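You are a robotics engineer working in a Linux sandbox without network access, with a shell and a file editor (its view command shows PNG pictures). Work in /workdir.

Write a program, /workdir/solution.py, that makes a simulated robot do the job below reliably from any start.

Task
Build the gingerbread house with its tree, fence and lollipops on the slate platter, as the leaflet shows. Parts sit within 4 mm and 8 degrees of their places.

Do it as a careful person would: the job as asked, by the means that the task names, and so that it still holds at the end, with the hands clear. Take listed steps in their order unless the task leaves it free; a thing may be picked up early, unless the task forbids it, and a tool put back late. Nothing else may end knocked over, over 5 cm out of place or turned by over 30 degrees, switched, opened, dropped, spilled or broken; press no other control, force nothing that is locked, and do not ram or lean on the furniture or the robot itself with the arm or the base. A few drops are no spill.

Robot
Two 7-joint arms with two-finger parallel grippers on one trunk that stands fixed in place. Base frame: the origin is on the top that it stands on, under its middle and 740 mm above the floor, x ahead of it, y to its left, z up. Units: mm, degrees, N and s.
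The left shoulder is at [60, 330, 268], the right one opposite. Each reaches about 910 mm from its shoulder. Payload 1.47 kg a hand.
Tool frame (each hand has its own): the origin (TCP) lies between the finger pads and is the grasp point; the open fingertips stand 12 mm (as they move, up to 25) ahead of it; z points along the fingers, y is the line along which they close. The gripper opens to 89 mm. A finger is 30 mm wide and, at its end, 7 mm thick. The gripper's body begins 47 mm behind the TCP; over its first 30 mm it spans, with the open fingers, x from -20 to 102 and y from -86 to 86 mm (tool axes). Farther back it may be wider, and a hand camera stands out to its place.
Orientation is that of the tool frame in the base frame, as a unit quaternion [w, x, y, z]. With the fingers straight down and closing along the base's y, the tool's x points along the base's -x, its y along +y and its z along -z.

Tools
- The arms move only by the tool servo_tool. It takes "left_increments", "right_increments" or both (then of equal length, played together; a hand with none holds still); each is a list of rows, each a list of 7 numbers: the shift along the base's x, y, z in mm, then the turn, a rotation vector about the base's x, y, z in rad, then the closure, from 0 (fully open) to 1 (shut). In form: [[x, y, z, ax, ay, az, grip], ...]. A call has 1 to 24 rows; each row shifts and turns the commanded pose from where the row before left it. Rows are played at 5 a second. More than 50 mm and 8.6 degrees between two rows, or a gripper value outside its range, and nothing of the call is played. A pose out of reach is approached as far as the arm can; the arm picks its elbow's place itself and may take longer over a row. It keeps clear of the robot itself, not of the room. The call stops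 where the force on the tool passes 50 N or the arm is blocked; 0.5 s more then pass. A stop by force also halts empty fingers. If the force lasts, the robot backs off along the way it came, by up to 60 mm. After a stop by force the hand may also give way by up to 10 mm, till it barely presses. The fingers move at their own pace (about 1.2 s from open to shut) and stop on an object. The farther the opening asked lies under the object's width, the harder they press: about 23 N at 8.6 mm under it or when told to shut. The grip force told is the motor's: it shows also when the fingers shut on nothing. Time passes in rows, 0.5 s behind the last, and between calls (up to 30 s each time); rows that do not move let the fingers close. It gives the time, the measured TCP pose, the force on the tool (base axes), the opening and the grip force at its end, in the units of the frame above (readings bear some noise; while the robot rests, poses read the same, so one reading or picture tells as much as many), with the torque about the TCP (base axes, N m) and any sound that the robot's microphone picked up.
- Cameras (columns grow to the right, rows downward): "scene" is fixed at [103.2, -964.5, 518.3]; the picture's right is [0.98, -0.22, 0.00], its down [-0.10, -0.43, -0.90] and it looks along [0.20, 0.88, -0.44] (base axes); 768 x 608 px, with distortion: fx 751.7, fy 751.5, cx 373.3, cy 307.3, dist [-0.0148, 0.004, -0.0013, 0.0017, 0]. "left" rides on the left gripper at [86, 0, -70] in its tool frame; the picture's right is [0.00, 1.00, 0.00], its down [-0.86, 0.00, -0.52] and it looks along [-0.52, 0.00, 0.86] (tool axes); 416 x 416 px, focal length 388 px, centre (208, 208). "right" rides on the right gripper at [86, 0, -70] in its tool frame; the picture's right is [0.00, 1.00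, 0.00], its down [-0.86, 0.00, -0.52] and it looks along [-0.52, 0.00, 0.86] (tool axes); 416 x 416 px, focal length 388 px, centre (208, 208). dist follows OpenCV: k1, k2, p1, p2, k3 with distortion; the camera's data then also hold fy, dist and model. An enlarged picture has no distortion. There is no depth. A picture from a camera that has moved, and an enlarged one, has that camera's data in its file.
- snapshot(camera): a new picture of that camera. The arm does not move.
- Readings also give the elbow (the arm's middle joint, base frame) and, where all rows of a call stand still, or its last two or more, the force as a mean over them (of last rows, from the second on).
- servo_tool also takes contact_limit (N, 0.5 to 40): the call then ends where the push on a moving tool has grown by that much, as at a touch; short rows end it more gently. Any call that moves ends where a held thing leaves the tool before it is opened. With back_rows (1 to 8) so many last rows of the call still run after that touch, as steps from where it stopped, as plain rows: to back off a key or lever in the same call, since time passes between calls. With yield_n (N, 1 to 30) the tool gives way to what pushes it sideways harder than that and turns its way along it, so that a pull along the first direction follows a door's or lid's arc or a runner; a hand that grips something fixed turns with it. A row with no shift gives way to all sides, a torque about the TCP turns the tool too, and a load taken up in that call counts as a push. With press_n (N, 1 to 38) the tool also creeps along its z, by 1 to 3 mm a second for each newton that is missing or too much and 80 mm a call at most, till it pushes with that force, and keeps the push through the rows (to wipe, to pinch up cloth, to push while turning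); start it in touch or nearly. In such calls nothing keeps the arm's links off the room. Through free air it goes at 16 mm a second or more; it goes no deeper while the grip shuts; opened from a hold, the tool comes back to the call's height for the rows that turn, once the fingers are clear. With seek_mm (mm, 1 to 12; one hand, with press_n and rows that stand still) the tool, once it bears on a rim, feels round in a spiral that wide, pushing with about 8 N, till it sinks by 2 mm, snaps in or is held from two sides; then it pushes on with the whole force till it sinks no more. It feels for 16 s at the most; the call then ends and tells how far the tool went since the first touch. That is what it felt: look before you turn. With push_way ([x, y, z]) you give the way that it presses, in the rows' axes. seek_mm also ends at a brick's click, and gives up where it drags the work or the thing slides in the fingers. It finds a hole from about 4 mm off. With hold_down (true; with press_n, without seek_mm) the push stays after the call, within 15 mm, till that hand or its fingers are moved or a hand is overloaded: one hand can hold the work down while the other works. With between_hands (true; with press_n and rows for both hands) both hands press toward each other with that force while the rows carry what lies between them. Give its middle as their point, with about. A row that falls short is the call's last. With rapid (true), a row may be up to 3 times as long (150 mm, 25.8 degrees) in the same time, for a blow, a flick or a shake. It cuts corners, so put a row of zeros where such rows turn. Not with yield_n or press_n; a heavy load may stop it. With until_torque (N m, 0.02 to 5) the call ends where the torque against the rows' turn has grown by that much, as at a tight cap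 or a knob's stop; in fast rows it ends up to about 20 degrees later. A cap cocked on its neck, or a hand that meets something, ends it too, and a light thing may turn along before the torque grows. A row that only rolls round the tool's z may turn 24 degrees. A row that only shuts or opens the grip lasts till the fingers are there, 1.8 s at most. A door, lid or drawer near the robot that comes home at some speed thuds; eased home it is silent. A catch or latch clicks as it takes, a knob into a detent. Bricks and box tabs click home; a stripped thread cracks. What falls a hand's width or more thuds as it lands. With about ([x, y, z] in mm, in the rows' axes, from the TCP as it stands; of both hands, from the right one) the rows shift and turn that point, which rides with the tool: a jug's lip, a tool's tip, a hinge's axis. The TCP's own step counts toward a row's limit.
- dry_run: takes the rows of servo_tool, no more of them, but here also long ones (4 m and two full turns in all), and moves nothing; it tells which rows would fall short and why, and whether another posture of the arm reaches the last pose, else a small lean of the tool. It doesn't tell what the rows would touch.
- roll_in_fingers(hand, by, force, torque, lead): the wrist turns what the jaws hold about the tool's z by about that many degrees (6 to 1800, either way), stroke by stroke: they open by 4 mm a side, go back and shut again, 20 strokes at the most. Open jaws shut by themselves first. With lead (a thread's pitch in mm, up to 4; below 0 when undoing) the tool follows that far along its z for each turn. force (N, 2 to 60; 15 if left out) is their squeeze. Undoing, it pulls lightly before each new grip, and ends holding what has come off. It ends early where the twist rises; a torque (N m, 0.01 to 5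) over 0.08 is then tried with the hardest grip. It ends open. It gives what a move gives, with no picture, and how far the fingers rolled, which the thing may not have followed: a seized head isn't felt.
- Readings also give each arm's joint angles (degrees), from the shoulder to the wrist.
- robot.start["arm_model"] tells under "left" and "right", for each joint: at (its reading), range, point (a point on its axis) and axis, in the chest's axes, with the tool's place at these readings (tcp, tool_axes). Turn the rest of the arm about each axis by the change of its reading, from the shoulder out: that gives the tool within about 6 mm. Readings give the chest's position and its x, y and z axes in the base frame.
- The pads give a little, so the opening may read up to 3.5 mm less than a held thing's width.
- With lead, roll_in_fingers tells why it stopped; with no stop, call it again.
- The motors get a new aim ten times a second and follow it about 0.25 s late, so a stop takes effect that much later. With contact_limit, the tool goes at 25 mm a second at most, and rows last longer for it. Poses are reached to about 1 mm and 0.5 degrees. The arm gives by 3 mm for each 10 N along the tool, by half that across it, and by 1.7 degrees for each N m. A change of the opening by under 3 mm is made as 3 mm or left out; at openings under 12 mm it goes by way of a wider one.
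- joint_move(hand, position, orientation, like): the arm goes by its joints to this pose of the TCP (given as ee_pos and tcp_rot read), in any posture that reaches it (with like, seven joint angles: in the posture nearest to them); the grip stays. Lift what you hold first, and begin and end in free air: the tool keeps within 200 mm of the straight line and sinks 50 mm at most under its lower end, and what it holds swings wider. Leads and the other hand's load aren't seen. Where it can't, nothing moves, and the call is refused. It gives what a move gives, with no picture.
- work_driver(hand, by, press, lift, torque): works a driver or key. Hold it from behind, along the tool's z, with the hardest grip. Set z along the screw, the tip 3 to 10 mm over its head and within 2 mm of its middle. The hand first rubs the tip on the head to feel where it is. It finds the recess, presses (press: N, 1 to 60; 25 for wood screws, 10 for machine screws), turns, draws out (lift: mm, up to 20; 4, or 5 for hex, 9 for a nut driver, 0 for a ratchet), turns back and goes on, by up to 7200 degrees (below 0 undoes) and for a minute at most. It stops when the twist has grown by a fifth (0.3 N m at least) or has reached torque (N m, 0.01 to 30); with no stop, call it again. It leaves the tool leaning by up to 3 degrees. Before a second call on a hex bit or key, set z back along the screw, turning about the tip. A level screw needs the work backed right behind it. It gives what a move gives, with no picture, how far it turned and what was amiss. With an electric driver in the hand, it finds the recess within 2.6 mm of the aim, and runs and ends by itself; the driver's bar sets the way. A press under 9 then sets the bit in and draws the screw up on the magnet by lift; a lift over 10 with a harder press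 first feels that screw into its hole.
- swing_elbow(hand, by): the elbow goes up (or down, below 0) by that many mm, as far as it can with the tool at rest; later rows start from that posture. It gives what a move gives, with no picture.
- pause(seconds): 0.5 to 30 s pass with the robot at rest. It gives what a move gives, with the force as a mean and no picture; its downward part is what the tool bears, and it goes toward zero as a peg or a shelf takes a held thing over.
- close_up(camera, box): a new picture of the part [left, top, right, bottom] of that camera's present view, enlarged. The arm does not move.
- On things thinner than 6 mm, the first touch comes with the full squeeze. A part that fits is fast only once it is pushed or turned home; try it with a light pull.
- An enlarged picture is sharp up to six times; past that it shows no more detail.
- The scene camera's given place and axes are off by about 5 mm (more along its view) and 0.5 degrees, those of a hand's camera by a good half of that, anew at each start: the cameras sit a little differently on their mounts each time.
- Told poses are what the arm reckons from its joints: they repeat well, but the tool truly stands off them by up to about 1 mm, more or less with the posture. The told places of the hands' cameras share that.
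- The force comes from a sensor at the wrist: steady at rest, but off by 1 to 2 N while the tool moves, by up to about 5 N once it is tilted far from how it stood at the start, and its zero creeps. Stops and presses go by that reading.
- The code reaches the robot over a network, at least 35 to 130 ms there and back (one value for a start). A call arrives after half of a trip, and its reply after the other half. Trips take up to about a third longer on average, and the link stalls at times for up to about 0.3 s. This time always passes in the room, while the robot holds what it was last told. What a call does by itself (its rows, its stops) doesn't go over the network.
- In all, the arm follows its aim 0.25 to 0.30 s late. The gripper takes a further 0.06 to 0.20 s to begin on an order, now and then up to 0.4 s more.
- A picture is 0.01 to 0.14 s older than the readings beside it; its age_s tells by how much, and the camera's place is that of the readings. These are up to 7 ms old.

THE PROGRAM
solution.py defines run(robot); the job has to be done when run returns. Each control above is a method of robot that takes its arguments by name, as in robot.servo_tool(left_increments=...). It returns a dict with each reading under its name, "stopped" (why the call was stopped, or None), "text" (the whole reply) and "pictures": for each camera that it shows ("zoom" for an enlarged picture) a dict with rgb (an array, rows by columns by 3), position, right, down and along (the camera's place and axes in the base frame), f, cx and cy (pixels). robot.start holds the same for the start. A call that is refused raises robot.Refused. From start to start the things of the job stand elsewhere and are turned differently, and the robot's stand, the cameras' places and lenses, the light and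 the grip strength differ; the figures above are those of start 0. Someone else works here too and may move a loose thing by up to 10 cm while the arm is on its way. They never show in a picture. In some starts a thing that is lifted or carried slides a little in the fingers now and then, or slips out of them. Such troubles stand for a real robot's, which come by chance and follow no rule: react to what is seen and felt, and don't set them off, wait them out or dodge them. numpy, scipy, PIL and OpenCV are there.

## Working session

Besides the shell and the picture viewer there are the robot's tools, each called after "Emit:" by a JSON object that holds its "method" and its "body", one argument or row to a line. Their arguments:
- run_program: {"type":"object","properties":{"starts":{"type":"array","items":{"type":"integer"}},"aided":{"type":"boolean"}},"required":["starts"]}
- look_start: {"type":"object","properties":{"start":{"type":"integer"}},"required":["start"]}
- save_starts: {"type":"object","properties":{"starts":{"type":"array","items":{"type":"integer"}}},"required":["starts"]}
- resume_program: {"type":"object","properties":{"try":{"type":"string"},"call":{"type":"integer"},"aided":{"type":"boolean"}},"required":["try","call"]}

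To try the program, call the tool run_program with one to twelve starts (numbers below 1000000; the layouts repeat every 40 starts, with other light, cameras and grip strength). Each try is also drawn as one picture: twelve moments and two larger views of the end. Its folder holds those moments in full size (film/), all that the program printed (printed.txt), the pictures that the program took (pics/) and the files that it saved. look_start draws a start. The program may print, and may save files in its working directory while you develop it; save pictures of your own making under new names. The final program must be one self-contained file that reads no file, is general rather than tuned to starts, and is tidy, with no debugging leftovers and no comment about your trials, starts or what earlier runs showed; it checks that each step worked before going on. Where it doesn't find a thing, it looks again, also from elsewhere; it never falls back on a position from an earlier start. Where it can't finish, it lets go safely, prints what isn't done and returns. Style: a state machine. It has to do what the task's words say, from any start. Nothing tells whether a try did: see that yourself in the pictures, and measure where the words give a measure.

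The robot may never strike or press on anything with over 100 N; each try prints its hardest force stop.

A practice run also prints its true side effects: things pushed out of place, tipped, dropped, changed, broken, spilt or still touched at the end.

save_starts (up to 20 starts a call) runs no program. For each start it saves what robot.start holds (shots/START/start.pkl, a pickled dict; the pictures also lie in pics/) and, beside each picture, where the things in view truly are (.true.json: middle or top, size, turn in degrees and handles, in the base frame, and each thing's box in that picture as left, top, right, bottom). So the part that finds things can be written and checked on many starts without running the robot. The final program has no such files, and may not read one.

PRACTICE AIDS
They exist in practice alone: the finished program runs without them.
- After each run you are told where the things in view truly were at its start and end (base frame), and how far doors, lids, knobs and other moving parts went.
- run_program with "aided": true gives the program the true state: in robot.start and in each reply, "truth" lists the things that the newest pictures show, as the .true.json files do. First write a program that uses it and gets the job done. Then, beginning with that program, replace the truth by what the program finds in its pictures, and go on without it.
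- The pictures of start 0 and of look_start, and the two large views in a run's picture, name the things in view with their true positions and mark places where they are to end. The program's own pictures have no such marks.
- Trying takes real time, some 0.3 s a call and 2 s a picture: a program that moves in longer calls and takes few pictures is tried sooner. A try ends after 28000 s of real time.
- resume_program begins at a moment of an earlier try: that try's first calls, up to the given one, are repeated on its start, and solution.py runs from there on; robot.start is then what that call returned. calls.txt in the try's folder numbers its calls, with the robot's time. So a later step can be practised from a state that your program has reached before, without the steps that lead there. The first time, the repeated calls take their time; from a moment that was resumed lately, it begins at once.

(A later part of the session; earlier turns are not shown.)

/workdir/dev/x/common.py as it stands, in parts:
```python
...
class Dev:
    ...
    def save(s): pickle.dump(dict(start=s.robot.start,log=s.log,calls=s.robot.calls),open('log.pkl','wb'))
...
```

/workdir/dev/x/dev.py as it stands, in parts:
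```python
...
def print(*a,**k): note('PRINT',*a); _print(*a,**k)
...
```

Emit:
{"method": "run_program", "body": {
  "starts": [121,123,126,130,135,141],
  "aided": true
}}

```text
start 121: the program ran to its end; ended at 1669 s after 855 calls; force stops 0; side effects: none; picture: runs/053_start121/film.png
truly, at the start (base frame, mm): slate platter middle [398.0, -120.0, 12.0], turned -90.0 degrees; gingerbread side wall middle [368.0, 96.0, 36.0], turned -75.0 degrees; gingerbread side wall middle [405.0, 106.0, 36.0], turned -75.0 degrees; gingerbread door gable middle [441.0, 116.0, 52.0], turned -75.0 degrees; gingerbread back gable middle [478.0, 126.0, 52.0], turned -75.0 degrees; gingerbread roof panel middle [116.0, 3.0, 11.0], turned 12.0 degrees; gingerbread roof panel middle [179.0, -320.0, 11.0], turned 151.0 degrees; striped candy stick middle [238.0, -160.0, 12.0], turned 7.0 degrees; forked tree biscuit middle [424.0, -332.0, 37.0], turned -90.0 degrees; pointed tree biscuit middle [462.0, -332.0, 45.0], turned -90.0 degrees; fence biscuit middle [386.0, -332.0, 26.0], turned -90.0 degrees; orange lollipop middle [395.0, -414.0, 10.0], turned -22.0 degrees; orange lollipop middle [268.0, -310.0, 6.0], turned -6.0 degrees; gingerbread leaflet middle [636.0, -93.0, 133.0], turned -92.0 degrees; wall biscuit holder middle [423.0, 111.0, 9.0], turned -75.0 degrees; garden biscuit holder middle [405.0, -332.0, 12.0], turned -90.0 degrees
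truly, at the end (base frame, mm): slate platter middle [398.0, -120.0, 12.0], turned -90.0 degrees; gingerbread side wall middle [416.0, -39.0, 40.0], turned 0.0 degrees; gingerbread side wall middle [416.0, -111.0, 40.0], turned 180.0 degrees; gingerbread door gable middle [380.0, -76.0, 56.0], turned -90.0 degrees; gingerbread back gable middle [451.0, -76.0, 56.0], turned -89.0 degrees; gingerbread roof panel middle [416.0, -44.0, 90.0], turned -90.0 degrees; gingerbread roof panel middle [416.0, -107.0, 90.0], turned -90.0 degrees; striped candy stick middle [416.0, -76.0, 107.0], turned -132.0 degrees; forked tree biscuit middle [433.0, -198.0, 41.0], turned 91.0 degrees; pointed tree biscuit middle [433.0, -198.0, 49.0], turned 1.0 degrees; fence biscuit middle [347.0, -195.0, 30.0], turned -91.0 degrees; orange lollipop middle [335.0, -34.0, 38.0], turned 20.0 degrees; orange lollipop middle [333.0, -115.0, 38.0], turned 122.0 degrees; green biscuit cutter middle [380.0, 330.0, 16.0], turned 25.0 degrees; stoneware crock middle [360.0, 465.0, 22.0], turned -90.0 degrees; orange biscuit cutter middle [295.0, 270.0, 16.0], turned -21.0 degrees
right wall: the part has left the fingers
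left wall: the fingers closed on nothing
left wall: the part has left the fingers
back gable: the part has left the fingers
back gable: the part had to be nudged
back gable: the part had to be nudged
candy stick: the part has left the fingers
forked tree: the part did not go home
fence: the part has left the fingers
right lollipop: the part has left the fingers
The house is built.

start 123: the program ran to its end; ended at 1338 s after 702 calls; force stops 0; side effects: none; picture: runs/053_start123/film.png
truly, at the start (base frame, mm): slate platter middle [404.0, -117.0, 12.0], turned -99.0 degrees; gingerbread side wall middle [357.0, 139.0, 36.0], turned -89.0 degrees; gingerbread side wall middle [395.0, 140.0, 36.0], turned -89.0 degrees; gingerbread door gable middle [433.0, 141.0, 52.0], turned -89.0 degrees; gingerbread back gable middle [471.0, 141.0, 52.0], turned -89.0 degrees; gingerbread roof panel middle [238.0, 152.0, 11.0], turned 73.0 degrees; gingerbread roof panel middle [201.0, -239.0, 11.0], turned 148.0 degrees; striped candy stick middle [233.0, 3.0, 12.0], turned -8.0 degrees; forked tree biscuit middle [384.0, -375.0, 37.0], turned -83.0 degrees; pointed tree biscuit middle [422.0, -371.0, 45.0], turned -83.0 degrees; fence biscuit middle [346.0, -380.0, 26.0], turned -83.0 degrees; orange lollipop middle [111.0, -98.0, 6.0], turned 51.0 degrees; orange lollipop middle [238.0, -361.0, 6.0], turned -64.0 degrees; gingerbread leaflet middle [626.0, -97.0, 133.0], turned -89.0 degrees; wall biscuit holder middle [414.0, 140.0, 9.0], turned -89.0 degrees; garden biscuit holder middle [365.0, -377.0, 12.0], turned -83.0 degrees
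truly, at the end (base frame, mm): slate platter middle [404.0, -117.0, 12.0], turned -99.0 degrees; gingerbread side wall middle [423.0, -111.0, 40.0], turned 171.0 degrees; gingerbread side wall middle [434.0, -40.0, 40.0], turned 171.0 degrees; gingerbread door gable middle [393.0, -70.0, 56.0], turned -99.0 degrees; gingerbread back gable middle [464.0, -82.0, 56.0], turned 81.0 degrees; gingerbread roof panel middle [434.0, -45.0, 90.0], turned -99.0 degrees; gingerbread roof panel middle [423.0, -107.0, 90.0], turned -99.0 degrees; striped candy stick middle [428.0, -76.0, 107.0], turned -99.0 degrees; forked tree biscuit middle [426.0, -199.0, 41.0], turned 80.0 degrees; pointed tree biscuit middle [426.0, -199.0, 49.0], turned 170.0 degrees; fence biscuit middle [341.0, -183.0, 30.0], turned -99.0 degrees; orange lollipop middle [354.0, -25.0, 38.0], turned 129.0 degrees; orange lollipop middle [342.0, -103.0, 38.0], turned 131.0 degrees; green biscuit cutter middle [380.0, 330.0, 16.0], turned 25.0 degrees; stoneware crock middle [360.0, 465.0, 22.0], turned -90.0 degrees; purple biscuit cutter middle [260.0, 350.0, 16.0], turned -90.0 degrees
right wall: the part has left the fingers
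back gable: the part has left the fingers
right roof: the part has left the fingers
forked tree: the part has left the fingers
fence: the part has left the fingers
The house is built.

start 126: the program ran to its end; ended at 1536 s after 775 calls; force stops 0; side effects: none; picture: runs/053_start126/film.png
truly, at the start (base frame, mm): slate platter middle [368.0, -122.0, 12.0], turned -88.0 degrees; gingerbread side wall middle [373.0, 154.0, 36.0], turned -121.0 degrees; gingerbread side wall middle [406.0, 134.0, 36.0], turned -121.0 degrees; gingerbread door gable middle [438.0, 114.0, 52.0], turned -121.0 degrees; gingerbread back gable middle [471.0, 94.0, 52.0], turned -121.0 degrees; gingerbread roof panel middle [113.0, 11.0, 11.0], turned 29.0 degrees; gingerbread roof panel middle [79.0, -170.0, 11.0], turned -176.0 degrees; striped candy stick middle [212.0, -138.0, 12.0], turned 26.0 degrees; forked tree biscuit middle [392.0, -363.0, 37.0], turned -106.0 degrees; pointed tree biscuit middle [429.0, -373.0, 45.0], turned -106.0 degrees; fence biscuit middle [356.0, -352.0, 26.0], turned -106.0 degrees; orange lollipop middle [482.0, 4.0, 6.0], turned 96.0 degrees; orange lollipop middle [223.0, -384.0, 6.0], turned 78.0 degrees; gingerbread leaflet middle [644.0, -147.0, 133.0], turned -91.0 degrees; wall biscuit holder middle [422.0, 124.0, 9.0], turned -121.0 degrees; garden biscuit holder middle [374.0, -357.0, 12.0], turned -106.0 degrees
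truly, at the end (base frame, mm): slate platter middle [368.0, -122.0, 12.0], turned -88.0 degrees; gingerbread side wall middle [385.0, -112.0, 40.0], turned -177.0 degrees; gingerbread side wall middle [382.0, -40.0, 40.0], turned -178.0 degrees; gingerbread door gable middle [347.0, -78.0, 56.0], turned -88.0 degrees; gingerbread back gable middle [420.0, -75.0, 56.0], turned -88.0 degrees; gingerbread roof panel middle [383.0, -44.0, 90.0], turned -88.0 degrees; gingerbread roof panel middle [385.0, -108.0, 90.0], turned -88.0 degrees; striped candy stick middle [384.0, -76.0, 107.0], turned -88.0 degrees; forked tree biscuit middle [406.0, -198.0, 41.0], turned -88.0 degrees; pointed tree biscuit middle [406.0, -197.0, 49.0], turned 0.0 degrees; fence biscuit middle [319.0, -198.0, 30.0], turned -87.0 degrees; orange lollipop middle [304.0, -118.0, 38.0], turned -96.0 degrees; orange lollipop middle [300.0, -40.0, 38.0], turned 43.0 degrees; green biscuit cutter middle [380.0, 330.0, 16.0], turned 25.0 degrees; stoneware crock middle [360.0, 465.0, 22.0], turned -90.0 degrees; orange biscuit cutter middle [295.0, 270.0, 16.0], turned -21.0 degrees
left wall: the part has left the fingers
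door gable: the part has left the fingers
left roof: the part has left the fingers
right roof: the part has left the fingers
right roof: the part has turned in the fingers
candy stick: the part has left the fingers
forked tree: the part has left the fingers
right lollipop: the part has left the fingers
right lollipop: the fingers did not get to the part
The house is built.

start 130: the program ran to its end; ended at 1019 s after 601 calls; force stops 0; side effects: none; picture: runs/053_start130/film.png
truly, at the start (base frame, mm): slate platter middle [415.0, -315.0, 12.0], turned -96.0 degrees; gingerbread side wall middle [383.0, -75.0, 36.0], turned -89.0 degrees; gingerbread side wall middle [421.0, -75.0, 36.0], turned -89.0 degrees; gingerbread door gable middle [459.0, -74.0, 52.0], turned -89.0 degrees; gingerbread back gable middle [497.0, -74.0, 52.0], turned -89.0 degrees; gingerbread roof panel middle [282.0, -70.0, 11.0], turned -177.0 degrees; gingerbread roof panel middle [76.0, -531.0, 11.0], turned -15.0 degrees; striped candy stick middle [214.0, -252.0, 12.0], turned 5.0 degrees; forked tree biscuit middle [453.0, -534.0, 37.0], turned -93.0 degrees; pointed tree biscuit middle [491.0, -536.0, 45.0], turned -93.0 degrees; fence biscuit middle [415.0, -533.0, 26.0], turned -93.0 degrees; orange lollipop middle [266.0, -199.0, 6.0], turned 139.0 degrees; orange lollipop middle [241.0, -366.0, 6.0], turned 13.0 degrees; wall biscuit holder middle [440.0, -74.0, 9.0], turned -89.0 degrees; orange biscuit cutter middle [295.0, 70.0, 16.0], turned -21.0 degrees; green biscuit cutter middle [380.0, 130.0, 16.0], turned 25.0 degrees
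truly, at the end (base frame, mm): slate platter middle [415.0, -315.0, 12.0], turned -96.0 degrees; gingerbread side wall middle [434.0, -308.0, 40.0], turned -6.0 degrees; gingerbread side wall middle [442.0, -236.0, 40.0], turned -7.0 degrees; gingerbread door gable middle [403.0, -269.0, 56.0], turned -96.0 degrees; gingerbread back gable middle [474.0, -277.0, 56.0], turned -96.0 degrees; gingerbread roof panel middle [442.0, -241.0, 90.0], turned 84.0 degrees; gingerbread roof panel middle [435.0, -304.0, 90.0], turned 84.0 degrees; striped candy stick middle [438.0, -273.0, 107.0], turned 84.0 degrees; forked tree biscuit middle [442.0, -395.0, 41.0], turned -97.0 degrees; pointed tree biscuit middle [442.0, -395.0, 49.0], turned -7.0 degrees; fence biscuit middle [356.0, -384.0, 30.0], turned -96.0 degrees; orange lollipop middle [351.0, -302.0, 38.0], turned 171.0 degrees; orange lollipop middle [359.0, -223.0, 38.0], turned 33.0 degrees; teal biscuit cutter middle [390.0, 400.0, 16.0], turned 48.0 degrees; stoneware crock middle [360.0, 265.0, 22.0], turned -90.0 degrees; white biscuit cutter middle [485.0, 335.0, 16.0], turned 71.0 degrees
left wall: the part has left the fingers
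left roof: the part has left the fingers
The house is built.

start 135: the program ran to its end; ended at 1232 s after 643 calls; force stops 0; side effects: none; picture: runs/053_start135/film.png
truly, at the start (base frame, mm): slate platter middle [369.0, -112.0, 12.0], turned -93.0 degrees; gingerbread side wall middle [328.0, 127.0, 36.0], turned -71.0 degrees; gingerbread side wall middle [364.0, 140.0, 36.0], turned -71.0 degrees; gingerbread door gable middle [400.0, 152.0, 52.0], turned -71.0 degrees; gingerbread back gable middle [436.0, 165.0, 52.0], turned -71.0 degrees; gingerbread roof panel middle [136.0, 215.0, 11.0], turned 102.0 degrees; gingerbread roof panel middle [113.0, -97.0, 11.0], turned -174.0 degrees; forked tree biscuit middle [270.0, -357.0, 37.0], turned -119.0 degrees; pointed tree biscuit middle [304.0, -376.0, 45.0], turned -119.0 degrees; fence biscuit middle [237.0, -339.0, 26.0], turned -119.0 degrees; orange lollipop middle [492.0, -400.0, 6.0], turned 42.0 degrees; orange lollipop middle [415.0, -353.0, 6.0], turned 117.0 degrees; gingerbread leaflet middle [593.0, -34.0, 133.0], turned -92.0 degrees; wall biscuit holder middle [382.0, 146.0, 9.0], turned -71.0 degrees; garden biscuit holder middle [254.0, -348.0, 12.0], turned -119.0 degrees
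truly, at the end (base frame, mm): slate platter middle [369.0, -112.0, 12.0], turned -93.0 degrees; gingerbread side wall middle [387.0, -104.0, 40.0], turned 178.0 degrees; gingerbread side wall middle [391.0, -32.0, 40.0], turned 178.0 degrees; gingerbread door gable middle [354.0, -66.0, 56.0], turned -92.0 degrees; gingerbread back gable middle [426.0, -70.0, 56.0], turned -92.0 degrees; gingerbread roof panel middle [386.0, -99.0, 90.0], turned -93.0 degrees; gingerbread roof panel middle [390.0, -36.0, 90.0], turned 87.0 degrees; striped candy stick middle [389.0, -68.0, 107.0], turned 87.0 degrees; forked tree biscuit middle [400.0, -192.0, 41.0], turned -94.0 degrees; pointed tree biscuit middle [400.0, -192.0, 49.0], turned 176.0 degrees; fence biscuit middle [313.0, -184.0, 30.0], turned 88.0 degrees; orange lollipop middle [308.0, -26.0, 38.0], turned 38.0 degrees; orange lollipop middle [306.0, -102.0, 38.0], turned 41.0 degrees; wooden lid middle [445.0, 390.0, 18.0], turned -90.0 degrees; stoneware crock middle [310.0, 465.0, 22.0], turned -90.0 degrees; purple biscuit cutter middle [210.0, 350.0, 16.0], turned -90.0 degrees
candy stick: the part has left the fingers
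left lollipop: the part or the platter is not seen as expected
right lollipop: the part has left the fingers
The house is built.

start 141: the program ran to its end; ended at 2262 s after 1015 calls; force stops 0; side effects: none; picture: runs/053_start141/film.png
truly, at the start (base frame, mm): slate platter middle [393.0, -308.0, 12.0], turned -85.0 degrees; gingerbread side wall middle [395.0, -51.0, 36.0], turned -102.0 degrees; gingerbread side wall middle [432.0, -60.0, 36.0], turned -102.0 degrees; gingerbread door gable middle [469.0, -68.0, 52.0], turned -102.0 degrees; gingerbread back gable middle [506.0, -76.0, 52.0], turned -102.0 degrees; gingerbread roof panel middle [179.0, -119.0, 11.0], turned -169.0 degrees; gingerbread roof panel middle [138.0, -533.0, 11.0], turned -31.0 degrees; striped candy stick middle [225.0, -270.0, 12.0], turned 16.0 degrees; forked tree biscuit middle [447.0, -572.0, 37.0], turned -92.0 degrees; pointed tree biscuit middle [485.0, -573.0, 45.0], turned -92.0 degrees; fence biscuit middle [409.0, -570.0, 26.0], turned -92.0 degrees; orange lollipop middle [153.0, -438.0, 6.0], turned -103.0 degrees; orange lollipop middle [270.0, -395.0, 6.0], turned -75.0 degrees; wall biscuit holder middle [450.0, -64.0, 9.0], turned -102.0 degrees; orange biscuit cutter middle [295.0, 70.0, 16.0], turned -21.0 degrees; green biscuit cutter middle [380.0, 130.0, 16.0], turned 25.0 degrees
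truly, at the end (base frame, mm): slate platter middle [393.0, -308.0, 12.0], turned -85.0 degrees; gingerbread side wall middle [404.0, -226.0, 40.0], turned 5.0 degrees; gingerbread side wall middle [411.0, -298.0, 40.0], turned -176.0 degrees; gingerbread door gable middle [372.0, -266.0, 56.0], turned -85.0 degrees; gingerbread back gable middle [443.0, -259.0, 56.0], turned -85.0 degrees; gingerbread roof panel middle [404.0, -231.0, 90.0], turned 95.0 degrees; gingerbread roof panel middle [411.0, -294.0, 90.0], turned 95.0 degrees; striped candy stick middle [407.0, -263.0, 107.0], turned 95.0 degrees; forked tree biscuit middle [435.0, -383.0, 41.0], turned 95.0 degrees; pointed tree biscuit middle [435.0, -383.0, 49.0], turned 5.0 degrees; fence biscuit middle [349.0, -388.0, 30.0], turned -85.0 degrees; orange lollipop middle [331.0, -310.0, 38.0], turned 40.0 degrees; orange lollipop middle [323.0, -229.0, 38.0], turned 25.0 degrees; teal biscuit cutter middle [390.0, 400.0, 16.0], turned 48.0 degrees; pink biscuit cutter middle [260.0, 375.0, 16.0], turned -67.0 degrees; yellow biscuit cutter middle [295.0, 460.0, 16.0], turned 2.0 degrees
right wall: the part has left the fingers
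right wall: the part has left the fingers
right wall: the part has left the fingers
left wall: the part had to be nudged
left wall: the part had to be nudged
left wall: the part had to be nudged
left wall: the part had to be nudged
left wall: the part had to be nudged
left wall: the part had to be nudged
left wall: the part had to be nudged
left wall: the part had to be nudged
left wall: the part had to be nudged
left wall: the part had to be nudged
left wall: the part had to be nudged
left wall: the part has left the fingers
left wall: the part has left the fingers
back gable: the part has left the fingers
right roof: the part has left the fingers
right roof: the part had to be nudged
forked tree: the part has left the fingers
right lollipop: the part has left the fingers
The house is built.
```

```bash
cd /workdir; ls; ls runs | tail -12; wc -l dev/src/*; cat dev/build.py; cat dev/mk.sh
```

```text
__pycache__
dev
pics
runs
shots
solution.py
start0
052_start108
052_start122
052_start132
052_start137
052_start182
052_start99
053_start121
053_start123
053_start126
053_start130
053_start135
053_start141
   101 dev/src/01_geom.py
   274 dev/src/02_parts.py
   211 dev/src/03_arm.py
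   227 dev/src/04_scene.py
   143 dev/src/05_rig.py
    98 dev/src/06_view.py
   251 dev/src/07_fit.py
   256 dev/src/08_find.py
   324 dev/src/09_plan.py
   250 dev/src/10_stock.py
   450 dev/src/11_machine.py
  2585 total
import sys,glob
# usage: build.py out [extra files...]   (concatenates dev/src/*.py and the extras)
out=sys.argv[1]
parts=[open(f).read() for f in sorted(glob.glob('/workdir/dev/src/*.py'))]+[open(f).read() for f in sys.argv[2:]]
open(out,'w').write('\n\n\n'.join(p.strip('\n') for p in parts)+'\n')
cd /workdir; python3 dev/build.py dev/lib.py dev/x/truth.py dev/x/viz.py; python3 dev/build.py solution.py dev/x/dev.py $@; python3 -m py_compile solution.py && python3 -m pyflakes solution.py 2>/dev/null | head
```

View /workdir/runs/053_start121/film.png

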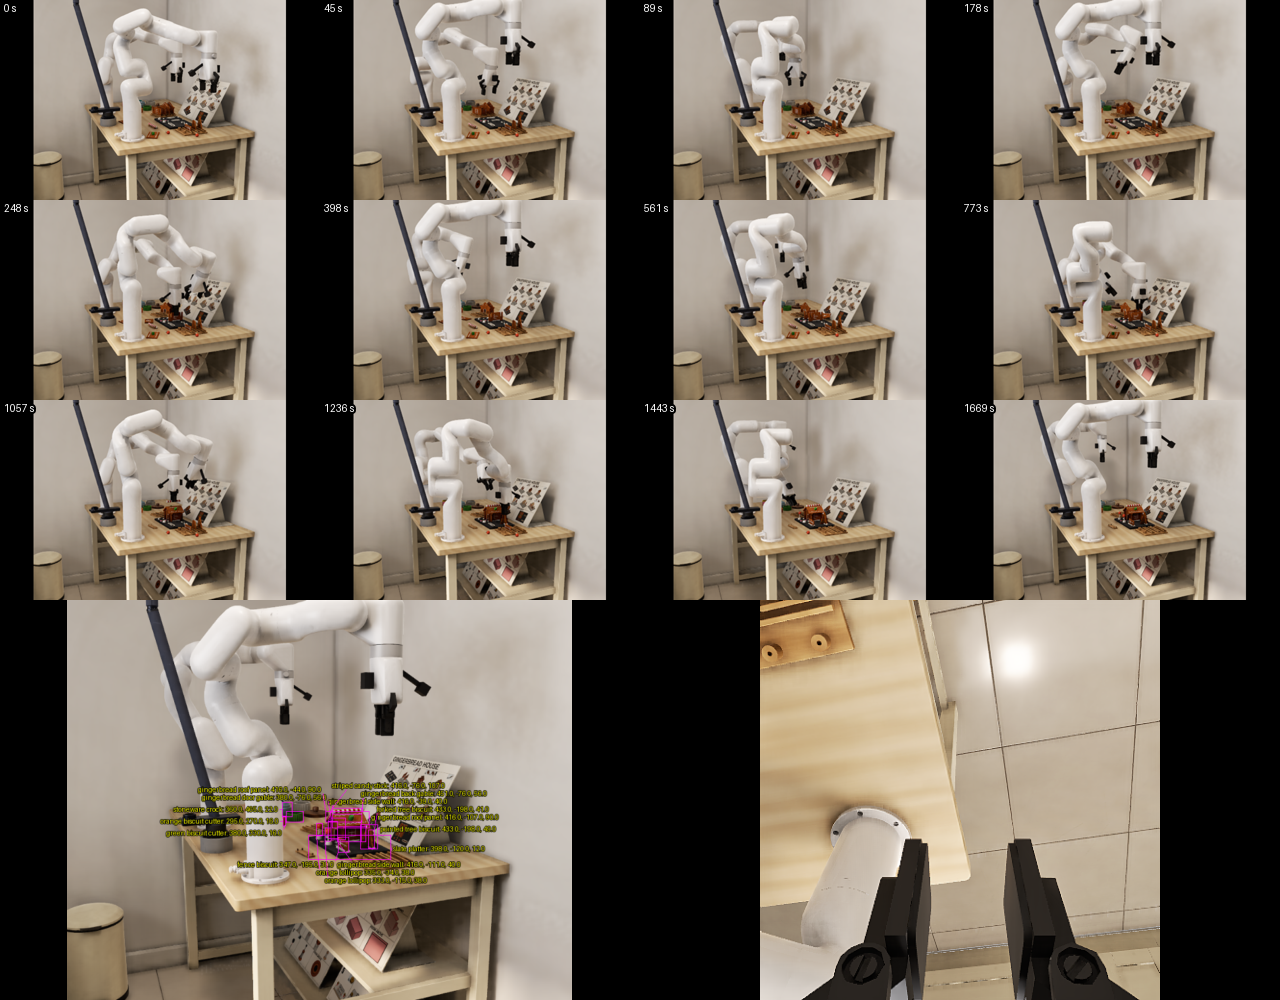

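```bash
cd /workdir/runs/053_start121; ls; ls pics | tail -12; cat printed.txt | tail -30; grep -n -i "stick" notes.txt | tail -30
```

```text
calls.txt
film
film.png
log.pkl
notes.txt
pics
printed.txt
solution.py
895_left.json
895_left.png
897_zoom.json
897_zoom.png
900_right.json
900_right.png
903_right.json
903_right.png
906_right.json
906_right.png
909_left.json
909_left.png
right wall: the part has left the fingers
left wall: the fingers closed on nothing
left wall: the part has left the fingers
back gable: the part has left the fingers
back gable: the part had to be nudged
back gable: the part had to be nudged
candy stick: the part has left the fingers
forked tree: the part did not go home
fence: the part has left the fingers
right lollipop: the part has left the fingers
The house is built.
1:   0    0 DROPS {'right wall': 0.43, 'left wall': 0.17, 'back gable': 0.8, 'candy stick': 0.49, 'fence': 0.41, 'right lollipop': 0.21}
134: 448  953 == candy stick left cost 0.5 width 12 
138: 460  974 PRINT candy stick: the part has left the fingers
143: 481 1009    fallen#72 candy stick (array([248.3,   6. ,   6. ]), array([ 0.8, -0.7,  0. ]), array([-0.7, -0.8,  0. ])) m0.86 cpu 3
144: 481 1009    TRUTH off 166 striped candy stick [238.0, -160.0, 12.0] tilt 0
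145: 481 1009 == candy stick left cost 0.3 width 12 
```

```bash
cd /workdir/runs/053_start141; cat printed.txt | head -60; grep -n -i -E "nudge|state|wall" notes.txt | head -120
```

```text
right wall: the part has left the fingers
right wall: the part has left the fingers
right wall: the part has left the fingers
left wall: the part had to be nudged
left wall: the part had to be nudged
left wall: the part had to be nudged
left wall: the part had to be nudged
left wall: the part had to be nudged
left wall: the part had to be nudged
left wall: the part had to be nudged
left wall: the part had to be nudged
left wall: the part had to be nudged
left wall: the part had to be nudged
left wall: the part had to be nudged
left wall: the part has left the fingers
left wall: the part has left the fingers
back gable: the part has left the fingers
right roof: the part has left the fingers
right roof: the part had to be nudged
forked tree: the part has left the fingers
right lollipop: the part has left the fingers
The house is built.
1:   0    0 DROPS {'right wall': 0.62, 'left wall': 0.08, 'back gable': 0.89, 'right roof': 0.67, 'forked tree': 0.65, 'right lollipop': 0.74}
6:  49  120 == right wall right cost 0.4 width 6 
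7:  53  153    fit#3 [14] wall m0.89/181 [-0.1 -0.3  0. ] [-0.  -0.  -0.2] 
10:  60  167 PRINT right wall: the part has left the fingers
12:  77  196    fit#5 [15, 16, 17, 18] wall ra m0.82/446 [-0.2  0.7 -0. ] [ 0.  -0.  -0.2] 
14:  77  196    fallen#7 wall (array([ 406.6, -225.7,   47.2]), array([0.4, 0.9, 0. ]), array([-0., -0.,  1.])) m0.89 cpu 3
15:  77  196    TRUTH off 38 gingerbread side wall [395.0, -51.0, 36.0] tilt 0
16:  77  196 == right wall right cost 0.3 width 6 
17:  83  214    fit#8 [19] wall m0.92/219 [-0.1  0.2  0. ] [-0.1  0.1 -0.1] 
20:  90  230 PRINT right wall: the part has left the fingers
22: 108  262    fit#10 [20, 21, 22, 23] wall ra m0.72/335 [-0.7  1.8 -0. ] [-0. -0.  0.] 
24: 108  262    fallen#12 wall (array([ 501. , -277. ,    9.5]), array([0.2, 0. , 1. ]), array([ 1. , -0. , -0.2])) m0.85 cpu 3
25: 108  262    TRUTH off 113 gingerbread side wall [407.0, -226.0, 47.0] tilt 0
26: 108  262 == right wall right cost 1.9 width 6 
27: 112  276    fit#13 [24] wall m0.86/199 [ 0.1 -0.4 -0. ] [-0.1 -0.4  0.1] 
30: 116  284 PRINT right wall: the part has left the fingers
32: 132  314    fit#15 [25, 26, 27, 28] wall ra m0.85/710 [-0.5 -0.  -0. ] [ 0.  -0.  -0.1] 
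34: 132  314    fallen#17 wall (array([431.3, -59.5,  36.1]), array([-1. ,  0.2,  0. ]), array([0., 0., 1.])) m0.82 cpu 4
35: 132  314 == right wall right cost 1.8 width 6 
36: 136  325    fit#18 [29] wall m0.79/227 [0.2 0.7 0. ] [ 0.2  0.9 -0.4] 
39: 147  347    fit#19 [30, 31] P m0.90/719 [0.6 0.4] | wall m0.94/312 [-0.5 -0.2  6.3] [ 0.2 -0.1 -0.1] 
40: 152  351    fit#20 [32, 33] P m0.90/740 [-0.   0.1] | wall m0.94/310 [ 0.1 -0.3 -0. ] [-0.   0.1 -0.1] 
41: 157  357    fit#21 [34, 35] P m0.87/755 [-0.   0.1] | wall m0.91/287 [-0.1  0.1 -0.2] [-0.1  0.2 -0.1] 
42: 162  363    fit#22 [36, 37] P m0.89/724 [-0. -0.] | wall m0.88/261 [-0.4 -0.2 -0.1] [ 0.1 -0.3 -0. ] 
44: 168  369    fit#23 [38, 39] P m0.87/924 [0.1 0.2] | wall m0.93/336 [-0.2  0.1 -0.2] [-0.4  0.  -0.2] 
46: 175  395 PRINT left wall: the part had to be nudged
48: 188  420    fit#25 [40, 41, 42, 43] wall ra m0.86/428 [-2.1  1.1 -0. ] [-0.   0.  -0.3] 
50: 188  420    fit#27 [40, 41, 42, 43] wall m0.94/517 [-0.  -0.1  0. ] [ 0.  -0.  -0.1] 
51: 188  420    fallen#28 wall (array([ 508.4, -323.7,    3. ]), array([-0., -0.,  1.]), array([1. , 0.1, 0. ])) m0.94 cpu 4
52: 188  420    TRUTH off 48 gingerbread side wall [501.0, -277.0, 10.0] tilt 102
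53: 194  450 PRINT left wall: the part had to be nudged
55: 207  478    fit#30 [44, 45, 46, 47] wall ra m0.88/178 [-1.6  0.5  0. ] [-0.   0.  -0.4] 
57: 207  478    fit#32 [44, 45, 46, 47] wall m0.89/602 [ 0.1 -0.1  0. ] [ 0.  0. -0.] 
58: 207  478    fallen#33 wall (array([ 509.9, -338.2,    3. ]), array([ 0., -0.,  1.]), array([ 1. ,  0.1, -0. ])) m0.89 cpu 3
59: 207  478    TRUTH off 14 gingerbread side wall [509.0, -324.0, 3.0] tilt 90
60: 213  509 PRINT left wall: the part had to be nudged
62: 226  540    fit#35 [48, 49, 50, 51] wall ra m0.86/163 [-1.5  0.7  0. ] [-0.   0.  -0.3] 
64: 226  540    fit#37 [48, 49, 50, 51] wall m0.96/556 [ 0.1 -0.1  0. ] [ 0. -0. -0.] 
65: 226  540    fallen#38 wall (array([ 515.9, -384.2,    3. ]), array([-0., -0.,  1.]), array([1., 0., 0.])) m0.96 cpu 3
66: 226  540    TRUTH off 46 gingerbread side wall [511.0, -338.0, 3.0] tilt 90
67: 231  564 PRINT left wall: the part had to be nudged
69: 244  590    fit#40 [52, 53, 54, 55] wall ra m0.72/202 [-1.2  0.6  0. ] [-0.   0.  -0.2] 
71: 244  590    fit#42 [52, 53, 54, 55] wall m0.92/547 [ 0.1 -0.1  0. ] [ 0. -0.  0.] 
72: 244  590    fallen#43 wall (array([ 516.4, -384.1,    3. ]), array([-0., -0.,  1.]), array([1., 0., 0.])) m0.93 cpu 4
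73: 250  620 PRINT left wall: the part had to be nudged
75: 263  649    fit#45 [56, 57, 58, 59] wall ra m0.82/54 [-1.5  0.5 -0. ] [-0.  0. -0.] 
77: 263  649    fit#47 [56, 57, 58, 59] wall m0.93/481 [-0.  -0.1 -0. ] [0.  0.  0.1] 
78: 263  649    fallen#48 wall (array([ 516.7, -429.7,    3. ]), array([ 0., -0.,  1.]), array([ 1.,  0., -0.])) m0.93 cpu 3
79: 263  649    TRUTH off 46 gingerbread side wall [516.0, -384.0, 3.0] tilt 90
80: 269  672 PRINT left wall: the part had to be nudged
82: 282  700    fit#50 [60, 61, 62, 63] wall ra m0.20/17 [-0.1 -0.   0. ] [-0.  0. -0.] 
84: 282  700    fit#52 [60, 61, 62, 63] wall m0.93/503 [ 0. -0.  0.] [ 0.  -0.  -0.1] 
85: 282  700    fallen#53 wall (array([ 517.2, -437. ,    3. ]), array([-0., -0.,  1.]), array([ 1., -0.,  0.])) m0.93 cpu 3
86: 282  700    TRUTH off 7 gingerbread side wall [517.0, -430.0, 3.0] tilt 90
87: 288  729 PRINT left wall: the part had to be nudged
89: 301  756    fit#55 [64, 65, 66, 67] wall ra m0.74/164 [-1.   0.8  0. ] [-0.   0.  -0.1] 
91: 301  756    fit#57 [64, 65, 66, 67] wall m0.94/556 [ 0. -0.  0.] [ 0. -0.  0.] 
92: 301  756    fallen#58 wall (array([ 519.4, -476. ,    3. ]), array([-0., -0.,  1.]), array([ 1., -0.,  0.])) m0.94 cpu 4
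93: 301  756    TRUTH off 39 gingerbread side wall [517.0, -437.0, 3.0] tilt 90
98: 307  792 PRINT left wall: the part had to be nudged
100: 320  821    fit#60 [68, 69, 70, 71] wall ra m0.00/0 [0. 0. 0.] [0. 0. 0.] 
102: 320  821    fit#62 [68, 69, 70, 71] wall m0.94/500 [ 0. -0. -0.] [ 0.  0. -0.] 
103: 320  821    fallen#63 wall (array([ 519.7, -522.2,    3. ]), array([ 0., -0.,  1.]), array([ 1.,  0., -0.])) m0.94 cpu 3
104: 320  821    TRUTH off 46 gingerbread side wall [519.0, -476.0, 3.0] tilt 90
109: 326  851 PRINT left wall: the part had to be nudged
111: 339  878    fit#65 [72, 73, 74, 75] wall ra m0.00/0 [0. 0. 0.] [0. 0. 0.] 
113: 339  878    fit#67 [72, 73, 74, 75] wall m0.96/491 [ 0. -0.  0.] [ 0. -0. -0.] 
114: 339  878    fallen#68 wall (array([ 523.5, -570.3,    3. ]), array([-0., -0.,  1.]), array([1., 0., 0.])) m0.97 cpu 3
115: 339  878    TRUTH off 48 gingerbread side wall [520.0, -522.0, 3.0] tilt 90
120: 345  911 PRINT left wall: the part had to be nudged
122: 358  938    fit#70 [76, 77, 78, 79] wall ra m0.00/0 [0. 0. 0.] [0. 0. 0.] 
124: 358  938    fit#72 [76, 77, 78, 79] wall m0.95/551 [ 0. -0.  0.] [ 0. -0. -0.] 
125: 358  938    fallen#73 wall (array([ 523.8, -617.4,    3. ]), array([-0., -0.,  1.]), array([1. , 0.1, 0. ])) m0.96 cpu 3
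126: 358  938    TRUTH off 47 gingerbread side wall [524.0, -570.0, 3.0] tilt 90
131: 364  966 PRINT left wall: the part had to be nudged
133: 378  994    fit#75 [80, 81, 82, 83] wall ra m0.00/0 [0. 0. 0.] [0. 0. 0.] 
135: 378  994    fit#77 [80, 81, 82, 83] wall m0.98/688 [ 0. -0.  0.] [-0. -0.  0.] 
136: 378  994    fallen#78 wall (array([ 487.2, -584.7,    3. ]), array([-0.,  0.,  1.]), array([0.9, 0.4, 0. ])) m0.97 cpu 3
137: 378  994    TRUTH off 49 gingerbread side wall [524.0, -617.0, 3.0] tilt 90
140: 378  994 == left wall right cost 2.7 width 56 HANDOVER
141: 382 1013    fit#79 [84] wall m0.96/177 [ 0.6 -0.7  0.2] [ 0.6  0.  -0.1] 
144: 389 1025 PRINT left wall: the part has left the fingers
146: 405 1056    fit#81 [85, 86, 87, 88] wall ra m0.95/120 [-0.9  0.7  0. ] [-0.  -0.  -0.2] 
148: 405 1056    fit#83 [85, 86, 87, 88] wall m0.98/733 [ 0. -0.  0.] [ 0. -0. -0.] 
149: 405 1056    fallen#84 wall (array([ 481.9, -517.9,    3. ]), array([-0., -0.,  1.]), array([0.9, 0.5, 0. ])) m0.98 cpu 3
150: 405 1056    TRUTH off 67 gingerbread side wall [487.0, -585.0, 3.0] tilt 90
152: 405 1056 == left wall right cost 2.7 width 56 HANDOVER
153: 409 1076    fit#85 [89] wall m0.97/181 [ 0.3 -0.2  0.1] [ 0.6  0.1 -0.1] 
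156: 415 1089 PRINT left wall: the part has left the fingers
158: 431 1114    fit#87 [90, 91, 92, 93] wall ra m0.74/148 [-0.8  1.   0. ] [-0.  -0.  -0.1] 
161: 431 1114    fallen#90 wall (array([ 481.8, -449.2,    9.8]), array([ 0. , -0.2,  1. ]), array([0. , 1. , 0.2])) m0.92 cpu 3
162: 431 1114    TRUTH off 69 gingerbread side wall [482.0, -518.0, 3.0] tilt 90
164: 431 1114 == left wall right cost 2.7 width 56 HANDOVER
165: 435 1132    fit#91 [94] wall m0.96/173 [-0.2  0.2  0.3] [ 0.2 -0.1 -0.1] 
168: 449 1166    fit#92 [95, 96] wall m0.80/354 [-0.5  0.7  2.5] [-0.5 -1.5  0.6] 
171: 465 1199    fit#93 [97, 98] P m0.93/466 [-0.3 -0.9] | wall m0.84/238 [ 0.5 -0.4 -0.7] [-0.1 -0.6 -0.2] 
172: 470 1204    fit#94 [99, 100] P m0.97/388 [-0.1 -0.3] | wall m0.83/233 [-0.1 -0.2  0.5] [-0.1 -0.1  0.1] 
173: 475 1211    fit#95 [101, 102] P m0.96/360 [-0.  -0.1] | wall m0.80/181 [ 0.1 -0.2  0.1] [-0.1  0.2  0. ] 
175: 481 1217    fit#96 [103, 104] P m0.96/462 [0. 0.] | wall m0.91/362 [-0.  -0.1  0. ] [0.3 0.  0.2] 
183: 510 1273    fit#99 [106, 107, 108, 109] wall ra m0.82/479 [-1.4  1.6 -0. ] [-0.   0.  -0.4] 
214: 607 1448    fit#114 [129, 130, 131, 132] wall ra m0.79/216 [-1.7  0.9 -0. ] [ 0.   0.  -0.3] 
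220: 615 1504 PRINT right roof: the part had to be nudged
222: 632 1534    fit#118 [133, 134, 135, 136] wall ra m0.88/173 [ 0.6 -0.   0. ] [-0.   0.  -0.1] 
253: 727 1693    fit#133 [156, 157, 158, 159] wall ra m0.00/0 [0. 0. 0.] [0. 0. 0.] 
312: 919 2077    fit#159 [199, 200, 201, 202] wall ra m0.78/337 [-0.8 -0.3 -0.1] [ 0.  -0.  -0.2] 
334:1012 2253    fit#169 [220, 221, 222, 223] wall ra m0.90/260 [-0.9  0.8  0. ] [-0.  0. -0.] 
```

```bash
cd /workdir/runs/053_start121; python3 - <<'E'
from PIL import Image
import glob
fs=sorted(glob.glob('pics/*.png'))[-14:]
print(fs)
W=Image.new('RGB',(416*4,416*2))
for i,f in enumerate(fs[-8:]):
    W.paste(Image.open(f).resize((416,416)),(416*(i%4),416*(i//4)))
W.save('/workdir/dev/m1.png')
E
sed -n 140,165p notes.txt; tail -12 notes.txt
```

```text
['pics/863_left.png', 'pics/872_left.png', 'pics/875_zoom.png', 'pics/878_zoom.png', 'pics/881_left.png', 'pics/883_zoom.png', 'pics/887_left.png', 'pics/889_zoom.png', 'pics/895_left.png', 'pics/897_zoom.png', 'pics/900_right.png', 'pics/903_right.png', 'pics/906_right.png', 'pics/909_left.png']
 481 1009    fit#69 [101, 102, 103, 104] wall ra m0.96/391 [-0.8 -0.2 -0. ] [-0.  0.  0.] 
 481 1009    fit#70 [101, 102, 103, 104] garden  m0.94/123 [ 0.3 -0.6  0. ] [ 0.  0. -0.] 
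 481 1009    fit#71 [101, 102, 103, 104] candy s m0.85/1025 [-0.1  0.  -0. ] [-0.   0.   0.1] 
 481 1009    fallen#72 candy stick (array([248.3,   6. ,   6. ]), array([ 0.8, -0.7,  0. ]), array([-0.7, -0.8,  0. ])) m0.86 cpu 3
 481 1009    TRUTH off 166 striped candy stick [238.0, -160.0, 12.0] tilt 0
 481 1009 == candy stick left cost 0.3 width 12 
 482 1009 REFUSED joint_move it found no way there; nothing moved
 489 1028    fit#73 [105] candy s m0.74/265 [ 0.9 -0.7 -0. ] [ 0.3 -0.2  0.2] 
 492 1035 pick open 12.1 squeeze 5.9 cpu 0
 497 1051    low carry n 29 fall mean 71 max 129 astray 49
 502 1057    fit#74 [106, 107] P m0.93/268 [-0.5  0.3] | candy s m0.83/364 [ 1.  -0.2 -0.6] [ 0.1 -0.2  0.2] 
 507 1061    fit#75 [108, 109] P m0.95/251 [-0.2  0.1] | candy s m0.83/349 [ 0.4 -0.2  0.1] [ 0.1  0.1 -0.1] 
 512 1068    fit#76 [110, 111] P m0.80/268 [-0.1 -0.2] | candy s m0.82/312 [ 0.2 -0.  -0.2] [ 0.   0.4 -0.2] 
 512 1068 insert open 12.1 squeeze 6.1 misfit 0.3 0.3 cpu 0
 518 1074    fit#77 [112, 113] P m0.96/333 [0.1 0.2] | candy s m0.82/452 [-0.  -0.1  0.4] [ 0. -0. -0.] 
 518 1074 check  misfit 0.7 0.2 cpu 0
 518 1074 == forked tree right cost 1.1 width 6 
 523 1082    fit#78 [114] forked  m0.72/159 [ 0.8 -0.1 -0. ] [ 0.1  0.2 -0.2] 
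 526 1090 pick open 5.6 squeeze 26.2 cpu 0
 529 1094    low carry n 10 fall mean 42 max 43 astray 12
 535 1101    fit#79 [115, 116] P m0.90/541 [0.7 0.3] | forked  m0.92/187 [-0.2 -0.3 -0.6] [-0.3 -0.5 -1.9] 
 540 1105    fit#80 [117, 118] P m0.87/423 [-0.1  0. ] | forked  m0.91/159 [0.  0.1 0.2] [-0.5  0.2 -0.3] 
 545 1111    fit#81 [119, 120] P m0.86/407 [-0.2  0.1] | forked  m0.71/150 [-0.3  0.1  0.1] [-0.5  0.6  0.6] 
 550 1116    fit#82 [121, 122] P m0.85/410 [ 0.1 -0.1] | forked  m0.77/170 [ 0.1 -0.3 -0.1] [ 0.5 -0.  -0. ] 
 555 1120    fit#83 [123, 124] P m0.85/411 [-0.  0.] | forked  m0.76/167 [-0.  0.  0.] [0.  0.1 0.1] 
 555 1120 insert open 5.6 squeeze 26.1 misfit 4.4 0.2 cpu 1
 833 1629 insert open 18.4 squeeze 2.9 misfit 1.9 1.1 cpu 2
 841 1639    fit#124 [186, 187] P m0.93/416 [0. 0.] | lollipo m0.91/114 [-1.5  0.8  0.4] [-2.1 -4.1  0. ] 
 841 1639 check  misfit 3.0 4.6 TRUE tilt [3, 4] cpu 0
 853 1661    fit#125 [188, 189, 190, 191] P m0.90/1540 [-0.2 -0.5] 
 853 1661    fit#126 [188, 189, 190, 191] wall ra m0.97/181 [ 0.6  0.6 -0. ] [-0.  -0.  -0.1] 
 853 1661    fit#127 [188, 189, 190, 191] garden  m0.90/344 [ 0.  -0.3  0. ] [0.  0.  0.1] 
 853 1661    fit#128 [188, 189, 190, 191] candy s m0.85/649 [ 0.1 -0.   0.1] [-0.   0.2 -0.1] misfit 0.8 0.3
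 853 1661    fit#129 [188, 189, 190, 191] pointed m0.77/273 [0.5 0.4 0.5] [-0.3  0.1 -0.1] misfit 0.7 0.9
 853 1661    fit#130 [188, 189, 190, 191] lollipo m0.94/214 [-0.  -0.2  0.3] [0.6 0.  0. ] misfit 2.9 4.4
 853 1661    fit#131 [188, 189, 190, 191] lollipo m0.89/178 [0.1 0.4 0.1] [-1.2  0.3  0. ] misfit 2.5 3.0
 853 1661    fit#132 [188, 189, 190, 191] fence m0.80/212 [0.2 0.1 0.5] [ 0.2  1.5 -0.2] misfit 0.4 1.3
 855 1668 PRINT The house is built.
```

View /workdir/dev/m1.png

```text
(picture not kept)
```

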